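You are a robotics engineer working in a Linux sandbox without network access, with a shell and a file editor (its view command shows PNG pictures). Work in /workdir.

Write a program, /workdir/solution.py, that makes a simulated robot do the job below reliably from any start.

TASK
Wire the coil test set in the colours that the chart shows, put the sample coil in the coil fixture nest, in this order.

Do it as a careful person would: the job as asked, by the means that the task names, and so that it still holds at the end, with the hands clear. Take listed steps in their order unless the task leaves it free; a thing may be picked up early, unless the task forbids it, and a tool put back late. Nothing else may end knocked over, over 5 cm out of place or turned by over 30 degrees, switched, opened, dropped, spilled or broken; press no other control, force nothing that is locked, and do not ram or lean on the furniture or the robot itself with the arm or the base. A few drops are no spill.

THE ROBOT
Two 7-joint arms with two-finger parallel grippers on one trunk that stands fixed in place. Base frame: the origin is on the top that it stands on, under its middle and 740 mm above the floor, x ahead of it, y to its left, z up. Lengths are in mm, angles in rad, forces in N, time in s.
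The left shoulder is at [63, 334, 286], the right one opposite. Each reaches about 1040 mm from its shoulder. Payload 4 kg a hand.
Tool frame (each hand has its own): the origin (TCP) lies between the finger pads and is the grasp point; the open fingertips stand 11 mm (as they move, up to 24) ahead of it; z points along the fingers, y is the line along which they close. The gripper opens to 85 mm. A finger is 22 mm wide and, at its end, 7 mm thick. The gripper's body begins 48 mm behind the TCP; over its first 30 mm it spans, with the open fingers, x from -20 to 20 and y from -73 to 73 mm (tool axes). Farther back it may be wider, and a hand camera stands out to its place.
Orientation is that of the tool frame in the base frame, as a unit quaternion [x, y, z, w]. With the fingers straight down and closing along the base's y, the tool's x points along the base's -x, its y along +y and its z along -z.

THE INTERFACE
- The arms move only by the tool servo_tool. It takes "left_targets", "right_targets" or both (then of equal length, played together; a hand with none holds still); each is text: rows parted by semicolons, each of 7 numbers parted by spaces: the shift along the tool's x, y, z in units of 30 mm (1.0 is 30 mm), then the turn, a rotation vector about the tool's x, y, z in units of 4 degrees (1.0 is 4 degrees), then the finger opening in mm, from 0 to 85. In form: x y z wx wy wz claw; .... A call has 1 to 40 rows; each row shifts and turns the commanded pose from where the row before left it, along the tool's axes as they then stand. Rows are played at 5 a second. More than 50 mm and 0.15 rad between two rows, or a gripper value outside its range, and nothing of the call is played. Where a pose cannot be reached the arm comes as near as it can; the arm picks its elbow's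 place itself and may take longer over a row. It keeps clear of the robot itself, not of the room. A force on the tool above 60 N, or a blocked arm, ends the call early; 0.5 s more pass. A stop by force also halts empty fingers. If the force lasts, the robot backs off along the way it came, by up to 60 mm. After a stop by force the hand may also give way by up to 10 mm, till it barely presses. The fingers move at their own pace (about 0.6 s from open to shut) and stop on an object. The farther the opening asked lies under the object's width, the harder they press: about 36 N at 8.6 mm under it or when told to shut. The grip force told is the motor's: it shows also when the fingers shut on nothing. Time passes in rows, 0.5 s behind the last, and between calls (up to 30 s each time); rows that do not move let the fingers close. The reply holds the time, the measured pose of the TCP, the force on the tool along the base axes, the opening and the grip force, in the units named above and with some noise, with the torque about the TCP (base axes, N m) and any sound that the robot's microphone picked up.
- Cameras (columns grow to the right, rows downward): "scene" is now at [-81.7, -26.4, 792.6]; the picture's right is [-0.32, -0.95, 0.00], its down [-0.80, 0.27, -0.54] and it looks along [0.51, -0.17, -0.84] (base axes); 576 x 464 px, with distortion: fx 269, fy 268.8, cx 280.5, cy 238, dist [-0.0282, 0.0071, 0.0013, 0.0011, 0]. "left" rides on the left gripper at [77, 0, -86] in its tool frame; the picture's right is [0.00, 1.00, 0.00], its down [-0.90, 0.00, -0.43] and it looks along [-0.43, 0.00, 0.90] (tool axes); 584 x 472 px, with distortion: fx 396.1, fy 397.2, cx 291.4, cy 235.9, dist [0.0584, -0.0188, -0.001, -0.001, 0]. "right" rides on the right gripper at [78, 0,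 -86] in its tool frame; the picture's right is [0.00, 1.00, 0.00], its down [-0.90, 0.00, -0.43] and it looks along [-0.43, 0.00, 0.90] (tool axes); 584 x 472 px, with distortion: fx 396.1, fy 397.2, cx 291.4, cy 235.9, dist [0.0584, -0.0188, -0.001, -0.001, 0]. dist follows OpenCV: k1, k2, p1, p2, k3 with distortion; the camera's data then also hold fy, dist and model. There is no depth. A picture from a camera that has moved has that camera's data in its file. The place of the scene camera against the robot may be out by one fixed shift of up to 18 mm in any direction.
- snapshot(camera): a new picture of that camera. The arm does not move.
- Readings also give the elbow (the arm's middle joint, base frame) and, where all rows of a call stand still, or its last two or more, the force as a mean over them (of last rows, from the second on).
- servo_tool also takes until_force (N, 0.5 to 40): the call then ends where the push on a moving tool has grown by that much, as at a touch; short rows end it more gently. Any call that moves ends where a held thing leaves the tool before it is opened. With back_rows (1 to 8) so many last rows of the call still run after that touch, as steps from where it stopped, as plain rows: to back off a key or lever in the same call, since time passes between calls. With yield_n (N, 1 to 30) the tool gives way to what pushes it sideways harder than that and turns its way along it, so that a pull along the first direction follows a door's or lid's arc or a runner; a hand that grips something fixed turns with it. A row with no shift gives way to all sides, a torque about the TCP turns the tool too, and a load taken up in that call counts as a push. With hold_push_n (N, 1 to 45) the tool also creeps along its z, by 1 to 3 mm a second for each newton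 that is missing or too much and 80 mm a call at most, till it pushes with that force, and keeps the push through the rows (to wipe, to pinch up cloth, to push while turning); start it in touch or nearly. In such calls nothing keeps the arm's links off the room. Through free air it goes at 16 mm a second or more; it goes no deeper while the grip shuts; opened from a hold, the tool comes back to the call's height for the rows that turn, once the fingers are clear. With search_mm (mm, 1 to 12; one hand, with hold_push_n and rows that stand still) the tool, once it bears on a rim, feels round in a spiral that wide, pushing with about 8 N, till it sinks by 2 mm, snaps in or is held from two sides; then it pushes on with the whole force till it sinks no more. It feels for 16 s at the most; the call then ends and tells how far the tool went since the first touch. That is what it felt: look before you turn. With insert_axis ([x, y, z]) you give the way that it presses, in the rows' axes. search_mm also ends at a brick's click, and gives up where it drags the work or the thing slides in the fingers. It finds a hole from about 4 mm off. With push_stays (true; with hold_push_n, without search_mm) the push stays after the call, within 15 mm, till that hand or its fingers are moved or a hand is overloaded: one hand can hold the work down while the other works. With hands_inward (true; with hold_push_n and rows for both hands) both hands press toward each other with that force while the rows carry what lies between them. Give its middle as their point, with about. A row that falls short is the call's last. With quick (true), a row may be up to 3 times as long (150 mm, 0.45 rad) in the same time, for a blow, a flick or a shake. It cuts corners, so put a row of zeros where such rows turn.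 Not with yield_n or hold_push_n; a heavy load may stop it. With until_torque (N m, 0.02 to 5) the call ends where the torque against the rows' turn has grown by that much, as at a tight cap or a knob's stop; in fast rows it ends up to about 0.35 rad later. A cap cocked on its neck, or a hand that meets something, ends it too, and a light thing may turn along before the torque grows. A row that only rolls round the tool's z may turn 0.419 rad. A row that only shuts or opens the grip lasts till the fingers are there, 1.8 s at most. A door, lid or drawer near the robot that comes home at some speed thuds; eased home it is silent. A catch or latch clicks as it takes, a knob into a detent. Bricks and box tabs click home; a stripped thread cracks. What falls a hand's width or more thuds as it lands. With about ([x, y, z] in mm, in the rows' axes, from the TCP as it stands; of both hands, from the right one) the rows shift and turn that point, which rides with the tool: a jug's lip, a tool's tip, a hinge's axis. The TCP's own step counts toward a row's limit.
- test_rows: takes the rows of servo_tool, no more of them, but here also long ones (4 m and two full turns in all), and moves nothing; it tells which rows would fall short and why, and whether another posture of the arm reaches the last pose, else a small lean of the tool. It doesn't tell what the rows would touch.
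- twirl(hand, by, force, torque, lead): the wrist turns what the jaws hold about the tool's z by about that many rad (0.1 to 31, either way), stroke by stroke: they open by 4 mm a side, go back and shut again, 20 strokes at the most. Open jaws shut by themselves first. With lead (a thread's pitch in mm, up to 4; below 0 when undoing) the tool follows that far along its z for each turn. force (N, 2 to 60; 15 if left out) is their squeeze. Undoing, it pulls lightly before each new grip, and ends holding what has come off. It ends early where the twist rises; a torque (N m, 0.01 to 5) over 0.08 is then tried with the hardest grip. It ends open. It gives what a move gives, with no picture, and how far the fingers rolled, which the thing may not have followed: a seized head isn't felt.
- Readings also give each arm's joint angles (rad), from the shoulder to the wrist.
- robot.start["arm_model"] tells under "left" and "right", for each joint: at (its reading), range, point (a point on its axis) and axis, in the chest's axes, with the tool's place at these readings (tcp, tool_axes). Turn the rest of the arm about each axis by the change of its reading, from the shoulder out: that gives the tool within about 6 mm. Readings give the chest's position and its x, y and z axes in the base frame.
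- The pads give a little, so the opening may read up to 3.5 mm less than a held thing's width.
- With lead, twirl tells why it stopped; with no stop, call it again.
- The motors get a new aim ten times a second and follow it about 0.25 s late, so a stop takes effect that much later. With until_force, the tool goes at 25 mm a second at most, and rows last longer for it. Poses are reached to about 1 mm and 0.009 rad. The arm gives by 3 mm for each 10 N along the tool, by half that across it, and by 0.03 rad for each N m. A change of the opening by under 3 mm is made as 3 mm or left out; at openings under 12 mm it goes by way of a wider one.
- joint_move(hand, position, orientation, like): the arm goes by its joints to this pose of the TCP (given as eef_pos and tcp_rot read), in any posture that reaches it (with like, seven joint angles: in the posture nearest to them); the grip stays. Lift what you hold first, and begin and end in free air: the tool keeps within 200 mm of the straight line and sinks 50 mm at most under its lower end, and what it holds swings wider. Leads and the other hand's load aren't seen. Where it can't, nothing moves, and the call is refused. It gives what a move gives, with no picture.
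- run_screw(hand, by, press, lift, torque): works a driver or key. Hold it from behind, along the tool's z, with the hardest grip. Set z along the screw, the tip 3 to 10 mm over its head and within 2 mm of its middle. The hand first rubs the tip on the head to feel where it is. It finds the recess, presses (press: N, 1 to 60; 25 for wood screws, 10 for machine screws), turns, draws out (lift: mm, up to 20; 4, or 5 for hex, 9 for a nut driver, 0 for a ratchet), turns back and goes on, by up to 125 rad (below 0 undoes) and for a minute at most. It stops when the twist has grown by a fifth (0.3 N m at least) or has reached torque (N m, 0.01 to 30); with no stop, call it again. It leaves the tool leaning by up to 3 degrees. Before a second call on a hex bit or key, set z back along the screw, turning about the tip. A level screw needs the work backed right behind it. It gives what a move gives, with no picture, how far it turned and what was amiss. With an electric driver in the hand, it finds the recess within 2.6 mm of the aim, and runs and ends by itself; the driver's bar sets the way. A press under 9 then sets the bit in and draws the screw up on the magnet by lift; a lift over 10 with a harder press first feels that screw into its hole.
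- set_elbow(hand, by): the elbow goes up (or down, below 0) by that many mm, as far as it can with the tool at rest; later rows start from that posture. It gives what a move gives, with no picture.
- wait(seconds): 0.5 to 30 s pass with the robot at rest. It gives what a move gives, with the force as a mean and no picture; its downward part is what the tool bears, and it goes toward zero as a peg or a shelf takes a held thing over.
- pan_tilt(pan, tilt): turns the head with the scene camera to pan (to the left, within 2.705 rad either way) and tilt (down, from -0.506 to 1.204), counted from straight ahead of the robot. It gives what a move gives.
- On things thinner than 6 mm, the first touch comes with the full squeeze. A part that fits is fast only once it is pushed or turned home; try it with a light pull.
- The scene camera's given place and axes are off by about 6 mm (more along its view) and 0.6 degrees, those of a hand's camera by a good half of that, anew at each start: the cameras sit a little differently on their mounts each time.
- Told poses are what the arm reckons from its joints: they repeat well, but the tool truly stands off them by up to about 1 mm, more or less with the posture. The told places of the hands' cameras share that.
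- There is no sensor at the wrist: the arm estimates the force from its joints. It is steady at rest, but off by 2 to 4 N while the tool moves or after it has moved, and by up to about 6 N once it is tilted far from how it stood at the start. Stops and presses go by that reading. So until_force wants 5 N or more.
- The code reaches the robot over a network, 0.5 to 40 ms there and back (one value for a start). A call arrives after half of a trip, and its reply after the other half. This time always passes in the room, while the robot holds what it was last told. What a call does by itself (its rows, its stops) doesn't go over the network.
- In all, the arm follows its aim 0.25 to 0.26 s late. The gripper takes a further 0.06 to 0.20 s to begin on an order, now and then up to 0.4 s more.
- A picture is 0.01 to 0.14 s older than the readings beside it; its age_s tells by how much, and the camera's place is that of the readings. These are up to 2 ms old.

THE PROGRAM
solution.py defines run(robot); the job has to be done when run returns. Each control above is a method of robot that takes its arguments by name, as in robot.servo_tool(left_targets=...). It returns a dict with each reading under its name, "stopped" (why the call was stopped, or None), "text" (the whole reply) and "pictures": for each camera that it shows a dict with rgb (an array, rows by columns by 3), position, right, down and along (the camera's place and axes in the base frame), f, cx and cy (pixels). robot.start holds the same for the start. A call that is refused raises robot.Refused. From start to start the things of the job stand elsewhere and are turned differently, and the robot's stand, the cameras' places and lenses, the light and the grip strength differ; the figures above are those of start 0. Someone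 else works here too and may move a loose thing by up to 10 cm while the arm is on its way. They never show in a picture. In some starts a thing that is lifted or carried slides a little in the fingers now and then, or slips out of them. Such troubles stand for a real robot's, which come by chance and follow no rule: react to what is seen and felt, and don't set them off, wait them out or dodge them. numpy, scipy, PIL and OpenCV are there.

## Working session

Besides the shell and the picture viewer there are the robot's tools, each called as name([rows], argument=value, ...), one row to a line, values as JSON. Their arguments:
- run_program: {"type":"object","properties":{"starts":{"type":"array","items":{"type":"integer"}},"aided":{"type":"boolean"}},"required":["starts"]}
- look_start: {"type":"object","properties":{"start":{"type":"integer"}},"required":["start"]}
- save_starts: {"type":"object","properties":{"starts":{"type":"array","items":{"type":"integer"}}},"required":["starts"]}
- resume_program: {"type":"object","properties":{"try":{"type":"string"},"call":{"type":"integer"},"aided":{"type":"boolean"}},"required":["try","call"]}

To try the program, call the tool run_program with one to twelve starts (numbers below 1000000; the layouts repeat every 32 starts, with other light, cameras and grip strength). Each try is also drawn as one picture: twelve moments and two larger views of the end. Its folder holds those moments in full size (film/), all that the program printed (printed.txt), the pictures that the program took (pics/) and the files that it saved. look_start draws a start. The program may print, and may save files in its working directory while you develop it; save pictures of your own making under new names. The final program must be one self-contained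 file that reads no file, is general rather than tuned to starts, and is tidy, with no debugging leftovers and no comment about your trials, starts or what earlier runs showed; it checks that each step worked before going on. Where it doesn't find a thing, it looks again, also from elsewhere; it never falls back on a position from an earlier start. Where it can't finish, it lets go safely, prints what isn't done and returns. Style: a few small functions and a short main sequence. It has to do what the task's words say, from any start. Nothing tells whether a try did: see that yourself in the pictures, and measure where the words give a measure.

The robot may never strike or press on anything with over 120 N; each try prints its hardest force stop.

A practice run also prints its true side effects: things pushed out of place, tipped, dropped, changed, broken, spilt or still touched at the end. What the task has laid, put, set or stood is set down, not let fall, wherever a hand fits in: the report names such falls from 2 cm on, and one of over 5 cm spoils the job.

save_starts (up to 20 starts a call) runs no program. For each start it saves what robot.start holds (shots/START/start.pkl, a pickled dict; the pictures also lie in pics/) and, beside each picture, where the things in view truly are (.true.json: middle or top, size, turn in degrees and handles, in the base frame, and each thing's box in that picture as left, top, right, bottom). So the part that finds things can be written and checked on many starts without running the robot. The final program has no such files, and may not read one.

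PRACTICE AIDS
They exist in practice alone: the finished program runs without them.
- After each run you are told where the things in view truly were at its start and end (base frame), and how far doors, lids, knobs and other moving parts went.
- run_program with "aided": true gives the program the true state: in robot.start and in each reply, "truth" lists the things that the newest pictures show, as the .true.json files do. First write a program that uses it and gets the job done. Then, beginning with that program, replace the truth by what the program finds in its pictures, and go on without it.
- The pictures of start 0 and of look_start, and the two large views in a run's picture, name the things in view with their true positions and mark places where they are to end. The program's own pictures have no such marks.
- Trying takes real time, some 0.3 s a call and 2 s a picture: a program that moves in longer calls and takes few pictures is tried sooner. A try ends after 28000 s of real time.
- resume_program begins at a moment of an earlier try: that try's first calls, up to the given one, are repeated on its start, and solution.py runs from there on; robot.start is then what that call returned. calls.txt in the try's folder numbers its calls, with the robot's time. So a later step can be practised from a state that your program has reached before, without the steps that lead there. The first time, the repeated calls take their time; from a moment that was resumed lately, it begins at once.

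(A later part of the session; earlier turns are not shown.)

```bash
cd /workdir; cat src/c_setup.py src/d_sight.py
```

```text
# ---------------------------------------------------------------- the test set

FIXTURE_HALF_DEPTH = 55.0
SOCKET_COUNT = 10


def spot_layout(picture):
    """A rough bench frame from a scene picture: at the blue fixture's face, facing the chart."""
    view = View(picture, camera_of(picture))
    points = Grid.flat((0, -640), (1100, 640), CASE_TOP, 4).points()
    flat = view.sample(view.rgb, points)
    red, green, blue = np.moveaxis(flat / np.median(flat[np.abs(points[..., 1]) < 300], axis=0), -1, 0)
    top = largest_blob(opened((blue > 1.5 * red + 0.05) & (blue > 1.15 * green), 3))
    if top.sum() < 450:
        return None
    middle = np.mean(np.percentile(points[top], (3, 97), axis=0), axis=0)
    printed = np.abs(np.gradient(np.log(green + 0.1), axis=1)) > 0.08  # the chart has many edges across the row
    beside = [np.all(np.abs(points - middle - (50, side * 250, 0)) < (220, 130, 1), -1) for side in (1, -1)]
    left, right = (printed[area].mean() for area in beside)
    if max(left, right) < 1.5 * min(left, right):
        return None
    axes = turn(UP * (0.0 if left > right else np.pi))
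    return Pose(middle * (1, 1, 0) - FIXTURE_HALF_DEPTH * axes[:, 1], axes)


def find_layout(robot):
    frame = spot_layout(robot.start["pictures"]["scene"])
    for pan in (0.0, -0.4, 0.4):
        if frame is None:
            robot.pan_tilt(pan=pan, tilt=1.0)
            frame = spot_layout(robot.snapshot(camera="scene")["pictures"]["scene"])
    if frame is None:
        raise Unfinished("the test set wasn't found")
    return frame


def park(hand):
    """Lift the spare hand over the chart, out of the other's way."""
    high = hand.aim.at_height(540.0)
    hand.move(high, Pose(hand.frame.inverse()(vec(330, 0.7 * hand.foot[1], 540)), high.axes))


def spot_sockets(view, face):
    """Pixels of the sockets (dark discs round a metal ring) on an upright plane near y = face."""
    grid = Grid((view.camera.at[0] - 320, face, 62), (0.5, 0, 0), (0, 0, -0.5), 1280, 128)
    radius = np.hypot(*(np.indices((49, 49)) - 24)) / 2
    pattern = np.clip(2 * (radius - 8.75), 0, 1) + 0.8 * np.clip(1.3 - 2 * np.abs(radius - 2.85), 0, 1)
    score = cv2.matchTemplate(view.sample(view.rgb.max(-1), grid.points()),
                              cv2.GaussianBlur(pattern.astype(np.float32), (0, 0), 1), cv2.TM_CCOEFF_NORMED)
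    found = []
    for row, column in np.argwhere((score == cv2.dilate(score, disc(31)))[1:-1, 1:-1] & (score[1:-1, 1:-1] > 0.86)) + 1:
        down, across = score[row - 1:row + 2, column], score[row, column - 1:column + 2]
        shift = [0.5 * (a - c) / (a - 2 * b + c - 1e-9) for a, b, c in (down, across)]
        point = grid.point(row + 24 + shift[0], column + 24 + shift[1])
        if view.sees(point + lattice((-9, 9), (0,), (-9, 9))).all():
            found.append(point)
    return found


def fit_sockets(hand, sightings, places):
    """Fit the row of sockets and the camera's seat to the sightings (told camera, picture, socket, pixel).

    Returns the row's frame, the sockets in that frame and the typical miss in pixels.
    """
    def unpack(values):
        row = Pose(vec(0, values[6], 0), turn(UP * values[7]))
        return row, np.column_stack([values[9:], np.zeros(len(places)), np.full(len(places), values[8])])

    def misses(values):
        row, sockets = unpack(values)
        seen = [View(picture, camera @ small_move(values)).project(row(sockets[index])) - pixel
                for camera, picture, index, pixel in sightings]
        return np.concatenate([*seen, values[:3] / 30, values[3:6] / 0.03, values[6:8] / (100, 0.2)])

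    start = np.r_[np.zeros(6), np.mean(places, 0)[1], 0.0, np.mean(places, 0)[2], np.array(places)[:, 0]]
    fit = least_squares(misses, start, loss="soft_l1", f_scale=0.5, x_scale="jac")
    hand.mount = small_move(fit.x)
    return (*unpack(fit.x), np.median(np.abs(fit.fun)))


def socket_viewpoints(hand):
    """Poses that show the instruments' faces: first from the front, then from all angles."""
    shots = [(0, 0, 30, 330), (0, 0, 42, 200), (-260, 0, 30, 330), (240, 0, 30, 330), (0, 0, 0, 190),
             (0, 45, 20, 220), (0, -45, 20, 220), (-330, 0, 20, 240), (200, 0, 20, 220),
             (-180, 0, 35, 380), (150, 0, 35, 380), (-380, 20, 25, 300), (330, -20, 25, 300)]
    for x, yaw, lean, distance in shots:
        poses = [hand.facing(vec(x, 0, 30), attitude(np.radians(90 + yaw), np.radians(lean), np.radians(roll)),
                             distance, dip=-0.05) for roll in (0, 15, -15, 30, -30)]
        costs = [hand.plan(pose)[0] + 0.3 * k for k, pose in enumerate(poses)]
        if min(costs) < np.inf:
            yield poses[np.argmin(costs)]


def find_sockets(hand):
    """Find all sockets, calibrate the hand's camera on them and set the bench frame by their row."""
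    places, sightings = [], []
    for count, pose in enumerate(socket_viewpoints(hand), 1):
        if not hand.travel(pose):
            continue
        view = hand.look()
        for point in spot_sockets(view, np.mean(places, 0)[1] if places else 0.0):
            gaps = [abs(point[0] - place[0]) for place in places]
            if not gaps or min(gaps) > 24:
                places.append(point)
            index = np.argmin([abs(point[0] - place[0]) for place in places])
            sightings.append((view.camera @ hand.mount.inverse(), view.picture, index, view.project(point)))
        if count < 2 or len(places) < 3:
            continue
        row, sockets, miss = fit_sockets(hand, sightings, places)
        places = list(row(sockets))
        sure = sockets[np.bincount([sighting[2] for sighting in sightings]) > (count < 11)]
        if count >= 9 and len(sure) == SOCKET_COUNT and miss < 0.6:
            hand.shift_frame(row)
            return sure[np.argsort(sure[:, 0])]
    raise Unfinished("the sockets weren't all found")


# ---------------------------------------------------------------- finding plugs

PLUG_HALF_WIDTH, PLUG_HALF_LENGTH, PIN_LENGTH = 6.5, 16.0, 16.0
CABLE_RADIUS = 2.0
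# Probes on a plug's outline, along it (toward the pin) and across it.
BODY = lattice(range(-14, 15, 2), (-4.5, -1.5, 1.5, 4.5))
FLANKS = lattice(range(-14, 15, 2), (-10.5, 10.5))
TAIL = lattice(range(-32, -17, 2), (-1, 1))
SHOULDERS = lattice(range(-24, -17), (-6, 6))
PIN = lattice(range(19, 31), (0,))
PIN_FLANKS = lattice(range(19, 31), (-3.5, 3.5))
HALF_EDGE = np.array([(u, 6.9, 0, 1) for u in range(-12, 13, 2)]
                     + [(u, 6 + u / 8, 0, 1) for u in range(-25, -17)]
                     + [(14.6, 5.5, 0.7, 0.7), (-14.6, 5.5, -0.7, 0.7)] * 3 + [(16.3, 3.2, 1, 0), (16.3, 1, 1, 0)] * 2)
EDGE = np.vstack([HALF_EDGE, HALF_EDGE * (1, -1, 1, -1)])  # places on the edge, with the outward direction


@dataclass
class Plug:
    colour: str
    at: np.ndarray  # the middle of its body
    heading: float
    rise: float = 0.0
    score: float = 0.0

    @property
    def pose(self):
        """Its x points along the pin."""
        return Pose(self.at, turn(self.heading * UP) @ turn((0, -self.rise, 0)))


def probe(view, image, at, axis, probes):
    """Values of an image on the plane through a plug's axis that faces the camera; 0 where hidden."""
    across = np.cross(axis, at - view.camera.at)
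    frame = np.stack(np.broadcast_arrays(axis, across / norm(across)[..., None]), -2)
    return view.sample(image, at[..., None, :] + probes @ frame)


def pin_gleam(view, at, axis):
    ridge = probe(view, view.shade, at, axis, PIN) - probe(view, view.shade, at, axis, PIN_FLANKS).reshape(
        *np.broadcast_shapes(at.shape, axis.shape)[:-1], -1, 2).max(-1)
    return np.clip(ridge, -0.1, 0.5).mean(-1)


def plug_likeness(view, colour, at, axis, seated=False):
    """Well over 1 where a plug of this colour lies so, about 0.5 on a bare cable."""
    def share(probes, least):
        seen = probe(view, view.free, at, axis, probes).mean(-1)
        return probe(view, view.inks[colour], at, axis, probes).mean(-1) / np.maximum(seen, least)
    if seated:
        return share(BODY, 0.4) - 0.6 * share(FLANKS, 0.3) + 0.35 * (share(TAIL, 0.8) - share(SHOULDERS, 0.3))
    return (share(BODY, 0.8) - 0.6 * share(FLANKS, 0.3) + 0.35 * (share(TAIL, 0.8) - share(PIN, 0.3))
            + 0.4 * pin_gleam(view, at, axis))


def edge_contrast(view, plug, swell=0.0):
    """How well a plug's outline, widened by `swell` for the blur, follows the edges in a picture."""
    axis = plug.pose.axes[:, 0]
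    image, gain = (view.shade, -2.0) if plug.colour == "black" else (view.inks[plug.colour], 1.0)
    inside, outside, beyond = (EDGE[:, :2] + (swell + out) * EDGE[:, 2:] for out in (-1.1, 1.1, 2.0))
    step = probe(view, image, plug.at, axis, inside) - probe(view, image, plug.at, axis, outside)
    seen = probe(view, view.free, plug.at, axis, beyond) > 0.99
    return np.mean(seen * np.clip(gain * step, -1, 1)) + 0.3 * pin_gleam(view, plug.at, axis)


def spot_plugs(view, grid):
    """The plugs that a picture shows lying on a grid's plane."""
    found, points = [], grid.points()
    shifts = lattice(range(-6, 7, 2), range(-6, 7, 2), (0,))[:, None]
    headings = np.radians(np.arange(0, 360, 7.5))
    axes = np.array([level(heading) for heading in headings])
    for colour in COLOURS:
        ink = view.sample(view.inks[colour], points)
        near, wide = (cv2.GaussianBlur(ink, (0, 0), reach / grid.step) for reach in (5, 14))
        peaks = (near > 0.55) & (near - wide > 0.2) & (near == cv2.dilate(near, disc(int(24 / grid.step) | 1)))
        for point in points[peaks][:12]:
            scores = plug_likeness(view, colour, point + shifts, axes)
            shift, heading = np.unravel_index(np.argmax(scores), scores.shape)
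            plug = Plug(colour, point + shifts[shift, 0], headings[heading], score=scores.max())
            if plug.score > 0.9 and view.sees(plug.pose(lattice((-28, 0, 19), (0,), (3,)))).all():
                found.append(plug)
    return found


def fit_plug(views, plug):
    """Refine a plug's place, with its height, from pictures taken from different places."""
    def placed(values):
        return replace(plug, at=values[:3], heading=values[3], rise=values[4])

    def score(values):
        doubt = (3e-4 * (values[2] - plug.at[2]) ** 2 + values[4] ** 2 + 0.01 * values[5] ** 2
                 + max(PLUG_HALF_WIDTH - values[2], 0))
        return np.mean([edge_contrast(view, placed(values), values[5]) for view in views]) - doubt
    best = climb(score, (*plug.at, plug.heading, 0.0, 0.2), (1.5, 1.5, 2.0, 0.07, 0.05, 0.4))
    return replace(placed(best), score=score(best))


# ---------------------------------------------------------------- finding the coil and its nest

COIL_RADIUS, COIL_HEIGHT, COIL_PLATE = 17.7, 42.0, 12.0  # its square plate stands on short legs
NEST_FLOOR, NEST_RIM = 62.0, 74.0


def square(half, z):
    """Points along the sides of a square."""
    side = np.arange(-0.9, 1, 0.1)
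    return np.vstack([lattice(side * half, (-half, half), (z,)), lattice((-half, half), side * half, (z,))])


def coil_hull(at, margin=0.0):
    return at + np.vstack([circle(COIL_RADIUS + margin, z) for z in (COIL_PLATE, COIL_HEIGHT)])


def coil_likeness(view, at):
    """Near 1 where the coil stands: a round black top, with its yellow winding seen under it."""
    top = np.vstack([circle(radius, COIL_HEIGHT) for radius in (9, 12, 15)])
    black, around = (view.sample(view.inks["black"], at + ring).mean() for ring in (top, circle(24, COIL_HEIGHT)))
    winding = view.outline(coil_hull(at, -2)) & ~view.outline(at + circle(COIL_RADIUS + 1, COIL_HEIGHT))
    yellow = (view.inks["yellow"][winding].sum() + 5) / (winding.sum() + 10)
    return black - around - 0.5 + min(yellow, 0.5)


def spot_coil(view, grid):
    """The likeliest place of the coil in a picture, after its likeness."""
    ink = view.sample(view.inks["black"], grid.points() + (COIL_HEIGHT - grid.corner[2]) * UP)
    near, wide = (cv2.GaussianBlur(ink, (0, 0), reach / grid.step) for reach in (9, 25))
    peaks = (near - wide > 0.25) & (near - wide == cv2.dilate(near - wide, disc(9)))
    places = [at * (1, 1, 0) + shift for at in grid.points()[peaks][:12] for shift in lattice(*[(-3, 0, 3)] * 2, (0,))]
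    return max(((coil_likeness(view, at), at) for at in places), key=lambda pair: pair[0], default=(0.0, None))


def darkening(view, inside, outside):
    """How much darker the points inside an outline are than those outside, where both are seen."""
    inner, outer = (np.minimum(view.sample(view.shade, points), 1) for points in (inside, outside))
    return np.mean((view.sees(inside) & view.sees(outside)) * (outer - inner))


def fit_coil(views, at):
    """The coil's pose: its place by its round top, its turn by its square plate."""
    def top_fit(values):
        rings = [vec(*values[:2], 0) + circle(COIL_RADIUS + out, values[2], 72) for out in (-1.2, 1.2)]
        return np.mean([darkening(view, *rings) for view in views]) - 0.002 * (values[2] - COIL_HEIGHT) ** 2

    def plate_fit(angle):
        sides = [Pose(at, turn(angle * UP))(square(18.7 + out, COIL_PLATE)) for out in (-1.5, 1.5)]
        return sum(darkening(view, *sides) for view in around)

    at = climb(top_fit, (*at[:2], COIL_HEIGHT), (2, 2, 2)) - COIL_HEIGHT * UP
    around = [view.without(view.outline(coil_hull(at, 0.5))) for view in views]
    angles = np.radians(np.arange(90))
    scores = ndimage.gaussian_filter1d([plate_fit(angle) for angle in angles], 3, mode="wrap")
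    return Pose(at, turn(angles[np.argmax(scores)] * UP))


def fit_nest(view, guess):
    """The middle of the nest's floor, found by its pale square rim; None if it isn't there."""
    grid = Grid.flat(guess - 60, guess + 60, NEST_RIM, 0.5)
    away = np.abs(np.indices((129, 129)) - 64).max(0) / 2
    pale = view.sample(view.rgb[..., 0], grid.points())
    score = cv2.matchTemplate(pale, np.float32(np.abs(away - 23) < 2.5), cv2.TM_CCOEFF_NORMED)
    row, column = np.unravel_index(np.argmax(score), score.shape)
    return grid.point(row + 64, column + 64) + (NEST_FLOOR - NEST_RIM) * UP if score.max() > 0.5 else None


# ---------------------------------------------------------------- reading the chart

def chart_colours(view):
    """The colours of the chart's row of dots from left to right, or None if they can't be read."""
    _, saturation, value = view.hsv
    inks = dict(view.inks, black=0.5 * (1 - saturation))
    marks = cv2.morphologyEx(value * (1 - saturation), cv2.MORPH_BLACKHAT, disc(25))
    blots = cv2.morphologyEx(marks, cv2.MORPH_OPEN, disc(7))
    labels, count = ndimage.label((blots > 0.4) & (blots > 0.85 * cv2.dilate(blots, disc(11))) & ~view.hidden)
    dots = np.array(ndimage.center_of_mass(blots, labels, range(1, count + 1)))
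    rightward = np.diff(view.project(view.camera((0, 0, 300)) + lattice((0, 10), (0,), (0,))), axis=0)[0, ::-1]
    for first, last in combinations(dots, 2):
        along = (last - first) / norm(last - first)
        row = dots[np.abs((dots - first) @ (along[1], -along[0])) < 3]
        if len(row) == SOCKET_COUNT and abs(along @ rightward) > 0.9 * norm(rightward):
            spots = np.rint(row[np.argsort(row @ rightward)]).astype(int)
            colours = [max(COLOURS, key=lambda colour: inks[colour][r - 2:r + 3, c - 2:c + 3].sum()) for r, c in spots]
            if all(colours.count(colour) == 2 for colour in COLOURS):
                return colours
    return None
```

```bash
cd /workdir; cat src/e_survey.py src/f_plan.py
```

```text
# ---------------------------------------------------------------- what is on the bench

BENCH = Grid.flat((-640, -340), (640, 200), 4.0, 1.0)
LYING = Grid.flat((-620, -310), (620, 130), PLUG_HALF_WIDTH, 2.0)
ARM_FOOT_RADIUS, POLE_RADIUS = 52.0, 70.0


@dataclass
class TestSet:
    sockets: np.ndarray
    colours: list  # what the chart asks for at each socket
    nest: np.ndarray
    posts: list  # the places and radii of the robot's own parts that stand on the bench

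    @property
    def cases(self):
        """Two corners of the box round the row of instruments."""
        return vec(self.sockets[0, 0] - 47, -0.5, 0), vec(self.sockets[-1, 0] + 47, 400, CASE_TOP)

    def seat(self, socket, gap=0.0):
        """A plug in a socket, or so far out of it."""
        return Plug(self.colours[socket], self.sockets[socket] - (PLUG_HALF_LENGTH + gap) * INWARD, np.pi / 2)


@dataclass
class Sight:
    loose: list  # plugs that lie on the bench
    plugged: dict  # socket: the plug that sits in it
    coil: np.ndarray
    cables: dict  # colour: mask on BENCH

    @property
    def plugs(self):
        return self.loose + list(self.plugged.values())


def study_test_set(hand):
    """Find the sockets and the nest, and read the chart."""
    sockets = find_sockets(hand)
    colours, nest, middle = None, None, vec(sockets[4:8, 0].mean(), FIXTURE_HALF_DEPTH, NEST_FLOOR)
    for x, y, z, lean in ((-50, -90, 220, 65), (-30, -130, 220, 65), (-70, -50, 240, 65), (0, -90, 260, 55)):
        if colours is None and hand.travel(Pose(vec(x, y, z), attitude(np.pi / 2, np.radians(lean)))):
            colours = chart_colours(hand.look())
    for height in (190, 240, 300):
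        view = hand.look_from(middle + height * UP, middle, (60, 90, 120)) if nest is None else None
        nest = nest if view is None else fit_nest(view, middle)
    if colours is None or nest is None:
        raise Unfinished("the chart wasn't read" if colours is None else "the nest wasn't found")
    foot, pole = hand.frame.inverse()([hand.foot, np.zeros(3)])
    return TestSet(sockets, colours, nest, [(foot, ARM_FOOT_RADIUS), (pole, POLE_RADIUS)])


def plug_hull(plug, margin=0.0):
    half = PLUG_HALF_WIDTH + margin
    return plug.pose(lattice((-PLUG_HALF_LENGTH - margin, PLUG_HALF_LENGTH + margin), (-half, half), (-half, half)))


def spot_plugged(views, test_set):
    """The plugs that sit in sockets, fully or in part."""
    plugged, gaps = {}, np.arange(-2.0, 15.0)
    for socket, colour in enumerate(test_set.colours):
        places = np.array([test_set.seat(socket, gap).at for gap in gaps])
        clear = [view for view in views if view.sees(places[[2, 2, -1]] - np.outer((0, 12, 20), INWARD)).all()]
        if clear:
            scores = np.mean([plug_likeness(view, colour, places, INWARD, seated=True) for view in clear], axis=0)
            if scores.max() > 0.85:
                plugged[socket] = replace(test_set.seat(socket, gaps[np.argmax(scores)]), score=scores.max())
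    return plugged


def cable_masks(views):
    """Where the leads of each colour lie, without the wide green of the floor."""
    cables, points = {}, BENCH.points()
    for colour in COLOURS:
        inks = [view.sample(view.inks[colour], points) for view in views]
        cables[colour] = np.any([(ink > 0.6) & (cv2.blur(ink, (35, 35)) < 0.45) for ink in inks], axis=0)
    return cables


def make_out(views, test_set):
    """What some pictures from above show."""
    views = [view.without(view.box(*test_set.cases)) for view in views]
    likeness, coil = max((spot_coil(view, LYING) for view in views), key=lambda pair: pair[0])
    coil = coil if likeness > 0.55 else None
    if coil is not None:
        views = [view.without(view.outline(coil_hull(coil, 8))) for view in views]
    plugged, loose = spot_plugged(views, test_set), []
    views = [view.without(np.any([view.hidden] + [view.outline(plug_hull(plug, 2)) for plug in plugged.values()], 0))
             for view in views]
    for plug in sorted((plug for view in views for plug in spot_plugs(view, LYING)), key=lambda plug: -plug.score):
        same = [other for other in loose + list(plugged.values()) if other.colour == plug.colour]
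        apart = all(norm(plug.at - post) > radius for post, radius in test_set.posts)
        if apart and len(same) < 2 and all(norm(plug.at - other.at) > 20 for other in same):
            loose.append(plug)
    return Sight(loose, plugged, coil, cable_masks(views))


def survey(hand, test_set):
    """Look the bench over from above, and again from elsewhere while something is missing."""
    stops = [(-330, -130), (-40, -130), (280, -130)]
    stops = stops if hand.aim.at[0] < 0 else stops[::-1]
    stops += [(430, -40), (-470, -40), (130, -60), (-190, -60), (150, -240), (-200, -240), (450, -220), (-480, -220)]
    views = []
    hand.grip(OPEN)
    for count, (x, y) in enumerate(stops, 1):
        views.append(hand.look_from(vec(x, y, 420), vec(x, y, 0), (75, 90, 105) if count <= 3 else range(0, 360, 30)))
        if count in (3, 5, 7, len(stops)) and any(views):
            sight = make_out([view for view in views if view], test_set)
            if len(sight.plugs) == SOCKET_COUNT and sight.coil is not None:
                break
    if not any(views):
        raise Unfinished("the bench couldn't be looked over")
    return sight


def look_closely(hand, point, across, distance=200.0):
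    """Pictures of a point from above, from either side of it."""
    views = [hand.look_from(point + distance * UP + side * across, point) for side in (0.27 * distance, -0.27 * distance)]
    return [view for view in views if view]


class Relief:
    """The heights of what is on the bench, apart from a plug that is to be taken."""

    def __init__(self, test_set, sight, target=None):
        self.heights = np.zeros(BENCH.shape, np.float32)
        self.add_cables(sight, target)
        for plug in sight.plugs:
            if plug is not target:
                self.add(plug_hull(plug, 1.0), plug.at[2] + PLUG_HALF_WIDTH)
                self.add(plug.pose(lattice((-28, 33), (-3, 3), (0,))), plug.at[2] + 3)
        low, high = test_set.cases
        self.add(lattice((low[0] - 2, high[0] + 2), (low[1] - 2, high[1]), (0,)), CASE_TOP + 2)
        if sight.coil is not None:
            self.add(sight.coil + circle(COIL_RADIUS + 12, 0), COIL_HEIGHT + 5)
        for post, radius in test_set.posts:
            self.add(post + circle(radius + 8, 0), 400.0)

    @staticmethod
    def patch(points):
        mask = np.zeros(BENCH.shape, np.uint8)
        return cv2.fillConvexPoly(mask, cv2.convexHull(np.int32(BENCH.cells(points)[::-1]).T.copy()), 1) > 0

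    def add(self, points, height):
        mask = self.patch(points)
        self.heights[mask] = np.maximum(self.heights[mask], height)

    def add_cables(self, sight, target):
        for colour, mask in sight.cables.items():
            shadows = np.zeros(BENCH.shape, bool)
            for plug in sight.loose:
                if plug.colour == colour:
                    mask = mask & ~self.patch(plug_hull(plug, 9.0 if colour == "black" else 5.0))
                elif colour == "black":
                    shadows |= self.patch(plug_hull(plug, 9.0))
            mask = ndimage.binary_propagation(mask & ~shadows, mask=mask)
            self.heights[mask] = np.maximum(self.heights[mask], 2 * CABLE_RADIUS)
            if target and mask[BENCH.cells(target.pose(lattice(range(-14, 15), (-1, 0, 1), (0,))))].sum() > 5:
                self.heights[mask & self.patch(plug_hull(target, 15.0))] = target.at[2] + PLUG_HALF_WIDTH

    def room(self, points):
        """How far the points can sink before one of them touches something."""
        return np.min(points[..., 2] - self.heights[BENCH.cells(points)], axis=-1)


# ---------------------------------------------------------------- choosing grasps

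CARRY_Z = 70.0  # a plug is carried at this height
PLUG_SIDE = lattice(range(-13, 14, 2), (0,), (-3, -1.5, 0, 1.5, 3))


@dataclass
class Grasp:
    cost: float
    tool: Pose = None
    opening: float = None
    held: Pose = None  # the plug in tool axes, once the fingers are shut


@cache
def sweep_points(opening, width):
    """Points on the hand, close together where the fingertips sweep as they shut on a width."""
    reach, across = tip_reach(width), np.arange(width / 2 + 2.5, opening / 2 + FINGER_THICKNESS + 1.6, 1.5)
    tips = lattice(np.arange(-12, 13, 3), np.r_[across, -across], (reach,))
    edges = lattice((-12, 12), np.r_[across, -across], (reach - 4, reach - 8, reach - 13))
    return np.vstack([tips, edges, hand_points(opening)])


def as_held(tool, plug):
    """A plug's pose in tool axes once the fingers have shut on it."""
    local = tool.inverse() @ plug.pose
    axis = local.axes[:, 0] * (1, 0, 1) / norm(local.axes[:, 0] * (1, 0, 1))
    across = vec(0, np.sign(local.axes[1, 1]), 0)
    return Pose(local.at * (1, 0, 1), np.column_stack([axis, across, np.cross(axis, across)]))


def tool_at(plug, held, roll=0.0):
    """The tool pose that puts the held plug so, rolled about its pin."""
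    return plug.pose @ Pose(np.zeros(3), turn((roll, 0, 0))) @ held.inverse()


def carry_path(start, goal):
    """Tool poses that lead from the bench up, across and down to a goal in front of the sockets."""
    first, last = (pose.at_height(CARRY_Z + 18) for pose in (start, goal - 45 * INWARD))
    return [first] + [first.toward(last, share) for share in (0.25, 0.5, 0.75, 1.0)] + [goal - 15 * INWARD, goal]


def plan_insertion(hand, relief, seat, held, start):
    """The cost and the tool pose of the best way to seat a plug that is held at `start`."""
    best = np.inf, None
    for roll in np.radians([0, 12, -12, 24, -24, 36, -36]):
        tool = tool_at(seat, held, roll)
        if 1.5 * abs(roll) < best[0] and relief.room(tool(hand_points(24.0))) > 1:
            cost = 1.5 * abs(roll) + hand.plan(start, *carry_path(start, tool - 20 * INWARD), tool)[0]
            best = (cost, tool) if cost < best[0] else best
    return best


def fit_fingers(relief, plug, axes, skew):
    """The best place for the fingers on a plug with the tool's axes given."""
    best, reach = Grasp(np.inf), tip_reach(2 * PLUG_HALF_WIDTH)
    least = 2 * PLUG_HALF_WIDTH / np.cos(skew) + 2 * FINGER_HALF_WIDTH * np.tan(abs(skew))
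    for (spare, narrow), along in product(((13, 0.0), (7, 0.3), (4, 1.0)), (-4, -8, 0, -12, 4, 8)):
        opening = float(round(least + spare))
        pad = Pose(plug.pose((along, 0, 0)), axes) @ Pose(vec(0, 0, 5 - reach), np.eye(3))
        rise = max(1.2 - relief.room(pad(sweep_points(opening, 2 * PLUG_HALF_WIDTH))), -1.0)
        tool = pad + rise * UP
        sides = [tool.inverse()(plug.pose(PLUG_SIDE + (0, side * PLUG_HALF_WIDTH, 0))) for side in (-1, 1)]
        cover = min(np.mean((np.abs(side[:, 0]) < FINGER_HALF_WIDTH) & (side[:, 2] < reach)) for side in sides)
        cost = narrow + 0.03 * abs(along + 4) + 12 * max(0.55 - cover, 0) ** 2 / 0.55
        if cover > 0.2 and cost < best.cost:
            best = Grasp(cost, tool, opening, as_held(tool, plug))
    return best


def attitudes():
    """Ways to hold the hand to a plug, the plainest first: cost, lean, roll, skew and flip."""
    ways = [(0.012 * abs(lean - 10) + 0.06 * abs(roll) + 0.05 * abs(skew), *np.radians([lean, roll, skew]), flipped)
            for lean, roll, skew, flipped in product((0, 10, 20, 30, 40, 50), (0, 12, -12), (0, 18, -18, 35, -35), (0, 1))]
    return sorted(ways)


def plan_grasp(hand, relief, plug, seat=None):
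    """The best grasp on a plug; with a seat given, one that also leads there."""
    best = Grasp(np.inf)
    for prior, lean, roll, skew, flipped in attitudes():
        axes = attitude(plug.heading + skew, lean, roll, flipped)
        if prior >= best.cost or hand.plan(Pose(plug.at - 18 * axes[:, 2], axes))[0] + prior >= best.cost:
            continue
        grasp = fit_fingers(relief, plug, axes, skew)
        if grasp.cost + prior < best.cost:
            onward = (plan_insertion(hand, relief, seat, grasp.held, grasp.tool)[0] if seat
                      else hand.plan(grasp.tool, grasp.tool + 80 * UP)[0])
            grasp.cost += prior + onward
            best = grasp if grasp.cost < best.cost else best
    return best
```

```bash
cd /workdir; cat src/g_wire.py src/z_main.py dev/log.py dev/run.py said.py dv.py t.py; nproc; free -g
```

```text
# ---------------------------------------------------------------- wiring

def pinch(hand, tool, opening, widths):
    """Come down on a thing and shut the fingers; True if they hold something of the right width."""
    hover = tool + 70 * UP
    if not hand.travel(hover, hand.plan(hover, tool)[1]):
        return False
    hand.grip(opening)
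    if hand.move(tool + 16 * UP) and not hand.move(tool, until_force=8):
        hand.move(hand.aim + 1.5 * UP)
    if norm(hand.pose.at - tool.at) < 5 and widths[0] < hand.grip(SHUT) < widths[1]:
        return True
    let_go(hand, opening)
    return False


def let_go(hand, opening):
    hand.grip(opening)
    hand.move(hand.aim + 15 * UP, hand.aim + 75 * UP, step=20)


def take_plug(hand, test_set, sight, plug, seat):
    """Look at a plug from close by and take it; its pose in tool axes, or None."""
    views = look_closely(hand, plug.at, level(plug.heading + np.pi / 2))
    near = make_out(views, test_set)
    seen = [other for other in near.loose if other.colour == plug.colour and norm(other.at - plug.at) < 20]
    if not seen:
        say("not seen", plug)
        return None
    plug = fit_plug(views, seen[0])
    others = [other for other in near.loose + sight.loose if other.colour != plug.colour or norm(other.at - plug.at) > 20]
    near = Sight([plug] + others, sight.plugged, sight.coil if near.coil is None else near.coil, near.cables)
    grasp = plan_grasp(hand, Relief(test_set, near, plug), plug, seat)
    say("grasp", plug, grasp, hand)
    if grasp.cost == np.inf or not pinch(hand, grasp.tool, grasp.opening, (11.0, 14.8)):
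        say("no grip", hand)
        return None
    return grasp.held


def push_home(hand, tool):
    """Feel for the socket and push the held plug in; True if it went home."""
    for push, search in ((25, 5), (35, 9)):
        hand.play([[0] * 6 + [SHUT]] * 10, hold_push_n=push, search_mm=search,
                  insert_axis=(INWARD @ hand.aim.axes).tolist())
        hand.aim = hand.pose
        say("push", hand.pose.at - tool.at, hand)
        if "snap" in hand.reading["text"] or hand.pose.at[1] > tool.at[1] - 1.5:
            return True
        hand.move(tool - 21 * INWARD, step=10)
    return False


def plug_in(hand, test_set, sight, plug, socket):
    seat = test_set.seat(socket)
    held = take_plug(hand, test_set, sight, plug, seat)
    if held is None:
        return False
    _, tool = plan_insertion(hand, Relief(test_set, sight, plug), seat, held, hand.aim)
    path = carry_path(hand.aim, tool - 20 * INWARD)
    tag("held"); hand.look()
    carried = hand.move(*path[:-2], until_force=12)
    say("carried", carried, hand)
    hand.look()
    if carried and hand.move(*path[-2:], until_force=12):
        hand.look()
        if push_home(hand, tool):
            let_go(hand, 24.0)
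            tag("seated"); hand.look()
            return True
    hand.move(hand.aim - 40 * INWARD)
    hand.move(hand.aim.at_height(20), until_force=7)
    let_go(hand, 30.0)
    return False


def open_jobs(test_set, sight):
    """Each loose plug with the socket it belongs in."""
    jobs = []
    for colour in COLOURS:
        plugs = sorted((plug for plug in sight.loose if plug.colour == colour), key=lambda plug: plug.at[0])
        sockets = [k for k, wanted in enumerate(test_set.colours) if wanted == colour and k not in sight.plugged]
        jobs += zip(plugs, sockets)
    return jobs


def wire(hand, test_set):
    misses = np.zeros(SOCKET_COUNT)
    for _ in range(16):
        tag("survey")
        sight = survey(hand, test_set)
        say("survey", sight, hand)
        if len(sight.plugged) == SOCKET_COUNT:
            return sight
        choices = []
        for plug, socket in open_jobs(test_set, sight):
            cost = plan_grasp(hand, Relief(test_set, sight, plug), plug, test_set.seat(socket)).cost
            begun = any(other.colour == plug.colour for other in sight.plugged.values())
            choices.append((cost + 3 * misses[socket] - 5 * begun, plug, socket))
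        cost, plug, socket = min(choices, key=lambda choice: choice[0], default=(np.inf, None, None))
        if cost == np.inf:
            raise Unfinished("no plug can be taken")
        tag("close")
        say("job", socket, plug, cost)
        misses[socket] += not plug_in(hand, test_set, sight, plug, socket)
    raise Unfinished("the wiring took too many tries")


def run(robot):
    try:
        frame = find_layout(robot)
        hand, spare = (Hand(robot, side, frame) for side in ("right", "left")[::1 if frame.axes[0, 0] > 0 else -1])
        park(spare)
        test_set = study_test_set(hand)
        say("set", test_set)
        wire(hand, test_set)
    except Unfinished as reason:
        print("Not done:", reason)


# ---- dev: log of all views
import pickle, traceback
np.set_printoptions(suppress=True, precision=1, linewidth=170)
LOG = dict(views=[], tag='', extra={})
_look = Hand.look
def _logged_look(self):
    view = _look(self)
    LOG['views'].append(dict(at=view.camera.at, axes=view.camera.axes, hidden=np.packbits(view.hidden), tag=LOG['tag'], side=self.side,
        frame=(self.frame.at, self.frame.axes), pose=(self.pose.at, self.pose.axes), width=self.width, clock=self.reading['clock'],
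        truth=LOG.get('truth'), picture={k: v for k, v in view.picture.items() if k != 'rgb'}))
    return view
Hand.look = _logged_look
class Spy:
    def __init__(self, robot):
        self._robot = robot; LOG['calls'] = []; LOG['start'] = {k: v for k, v in robot.start.items()}
    def __getattr__(self, name):
        item = getattr(self._robot, name)
        if name in ('start', 'Refused'): return item
        def call(**kw):
            try:
                reply = item(**kw)
            except self._robot.Refused as e:
                LOG['calls'].append((name, kw, str(e))); raise
            if name == 'snapshot': LOG['truth'] = reply.get('truth')
            slim = dict(reply); slim['pictures'] = {c: {k: v for k, v in p.items() if k != 'rgb'} for c, p in (reply.get('pictures') or {}).items()}
            LOG['calls'].append((name, kw, slim))
            return reply
        return call
def logged(main):
    def run(robot):
        try:
            main(Spy(robot))
        except Exception:
            print(traceback.format_exc()[-900:])
        pickle.dump(LOG, open('log.pkl', 'wb'))
    return run


LOG['said'] = []
def tag(name): LOG['tag'] = name
def say(*items):
    out = []
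    for it in items:
        if isinstance(it, Hand):
            r = it.reading; text = r['text']
            out.append('[t%d #%d w%.1f F%s %s %s]' % (r['clock'], len(LOG['calls']), it.width, np.round(it.read('force')).astype(int).tolist(), (r['stopped'] or '')[:70], text[text.find('heard'):][:20].split('\n')[0] if 'heard' in text else ''))
        elif isinstance(it, Plug): out.append('%s%s h%d r%d s%.2f' % (it.colour, it.at, np.degrees(it.heading), np.degrees(it.rise), it.score))
        elif isinstance(it, Grasp):
            out.append('cost %.1f' % it.cost + ('' if it.tool is None else ' z%.1f open%d zaxis%s held%s' % (it.tool.at[2], it.opening, np.round(it.tool.axes[:, 2] * 100).astype(int), it.held.at)))
        elif isinstance(it, Sight):
            out.append('loose ' + ' '.join('%s(%d,%d)' % (p.colour[:3], *p.at[:2]) for p in it.loose) + ' | in ' + ' '.join('%d:%d/%.1f' % (k, -16 - p.at[1], p.score) for k, p in it.plugged.items()) + ' | coil %s' % it.coil)
        elif isinstance(it, TestSet): LOG['extra']['set'] = dict(it.__dict__); out.append('%s' % it.nest)
        elif isinstance(it, float): out.append('%.2f' % it)
        else: out.append(str(it))
    LOG['said'].append('v%d ' % len(LOG['views']) + ' '.join(out))
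run = logged(run)
import pickle,sys,re
for r in sys.argv[1].split(','):
    L=pickle.load(open(f'runs/{r}/log.pkl','rb')); print('==',r)
    for l in L['said']:
        if len(sys.argv)<3 or re.search(sys.argv[2],l): print(l[:230])
import pickle,glob,json,sys,time
from solution import *
from mont import mont
np.set_printoptions(suppress=True,precision=1,linewidth=170)
def rlog(run):
    run='runs/'+run
    L=pickle.load(open(run+'/log.pkl','rb'))
    fs=sorted((f for f in glob.glob(run+'/pics/*.png') if '/000_' not in f and 'scene' not in f), key=lambda f:int(f.split('/')[-1].split('_')[0]))
    L['files']=fs; L['run']=run
    return L
def rview(L,k):
    d=L['views'][k]; pic=dict(d['picture']); pic['rgb']=cv2.imread(L['files'][k])[...,::-1].copy()
    h,w=pic['rgb'].shape[:2]
    v=View(pic,Pose(d['at'],d['axes']),np.unpackbits(d['hidden'])[:h*w].reshape(h,w)>0); v.d=d; v.tag=d['tag']; v.k=k
    v.frame=Pose(*d['frame']); v.pose=Pose(*d['pose']); return v
def views(L,tag=''):
    return [rview(L,k) for k,d in enumerate(L['views']) if d['tag'].startswith(tag)]
def truths(v,name):
    out=[]
    for t in v.d['truth'] or []:
        if name in t['name']:
            h=np.radians(t.get('yaw',0)+90)-heading_of(v.frame.axes[:,0]); at=v.frame.inverse()(vec(*t.get('centre',t.get('top'))))
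            out.append((t['name'],at-(3*level(h) if 'plug' in t['name'] else 0),h))
    return out
def show(v,mask=False):
    im=np.ascontiguousarray(v.rgb[...,::-1]).copy()
    if mask and v.hidden is not None: cv2.drawContours(im,cv2.findContours(v.hidden.astype(np.uint8),0,1)[0],-1,(255,0,255),1)
    return im
PAL={'red':(0,0,255),'yellow':(0,255,255),'green':(0,255,0),'blue':(255,60,0),'black':(255,0,255)}
from dv import *
class R: 
    def __init__(s,L): s.start=L['start']
def mk(L):
    v=rview(L,len(L['views'])-1); side=v.d['side']; h=Hand(R(L),side,v.frame); so=L['extra']['sockets']
    foot,pole=h.frame.inverse()([h.foot,np.zeros(3)])
    return h,TestSet(so,['black','red','red','yellow','black','yellow','green','blue','green','blue'],vec(so[4:8,0].mean(),54.5,62),[(foot,ARM_FOOT_RADIUS),(pole,POLE_RADIUS)])
if __name__=='__main__':
  ims=[]
  for s in (2,8,9,12,17,25):
    L=rlog(f'010_start{s}'); h,T=mk(L); t0=time.time()
    S=make_out(views(L,'survey'),T); print(s,len(S.loose),len(S.plugged),S.coil,round(time.time()-t0,1)); t0=time.time()
    im=cv2.applyColorMap(np.uint8(np.sqrt(np.clip(Relief(T,S).heights/66,0,1))*255),cv2.COLORMAP_BONE)
    out=[]
    for p in S.loose:
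        other=[q for q in S.loose if q.colour==p.colour and q is not p]
        ks=[k for k in range(10) if T.colours[k]==p.colour]; k=ks[0] if not other or p.at[0]<other[0].at[0] else ks[1]
        g=plan_grasp(h,Relief(T,S,p),p,T.seat(k)); out.append('%s%d:%.1f'%(p.colour[:3],k,g.cost))
        if g.tool:
            for sd in (-1,1): cv2.polylines(im,[np.int32(BENCH.cells(g.tool(finger_sections(g.opening,sd)[0][[0,1,3,2]]))[::-1]).T.copy()],True,PAL[p.colour],1)
        else: cv2.circle(im,tuple(int(x) for x in BENCH.cells(p.at)[::-1]),22,PAL[p.colour],2)
    print('   ',' '.join(out),round(time.time()-t0,1)); ims.append(im[400:20:-1,140:1100])
  mont(ims,'v/a.png',2,1)
2
               total        used        free      shared  buff/cache   available
Mem:               3           0           3           0           0           3
Swap:              0           0           0
```

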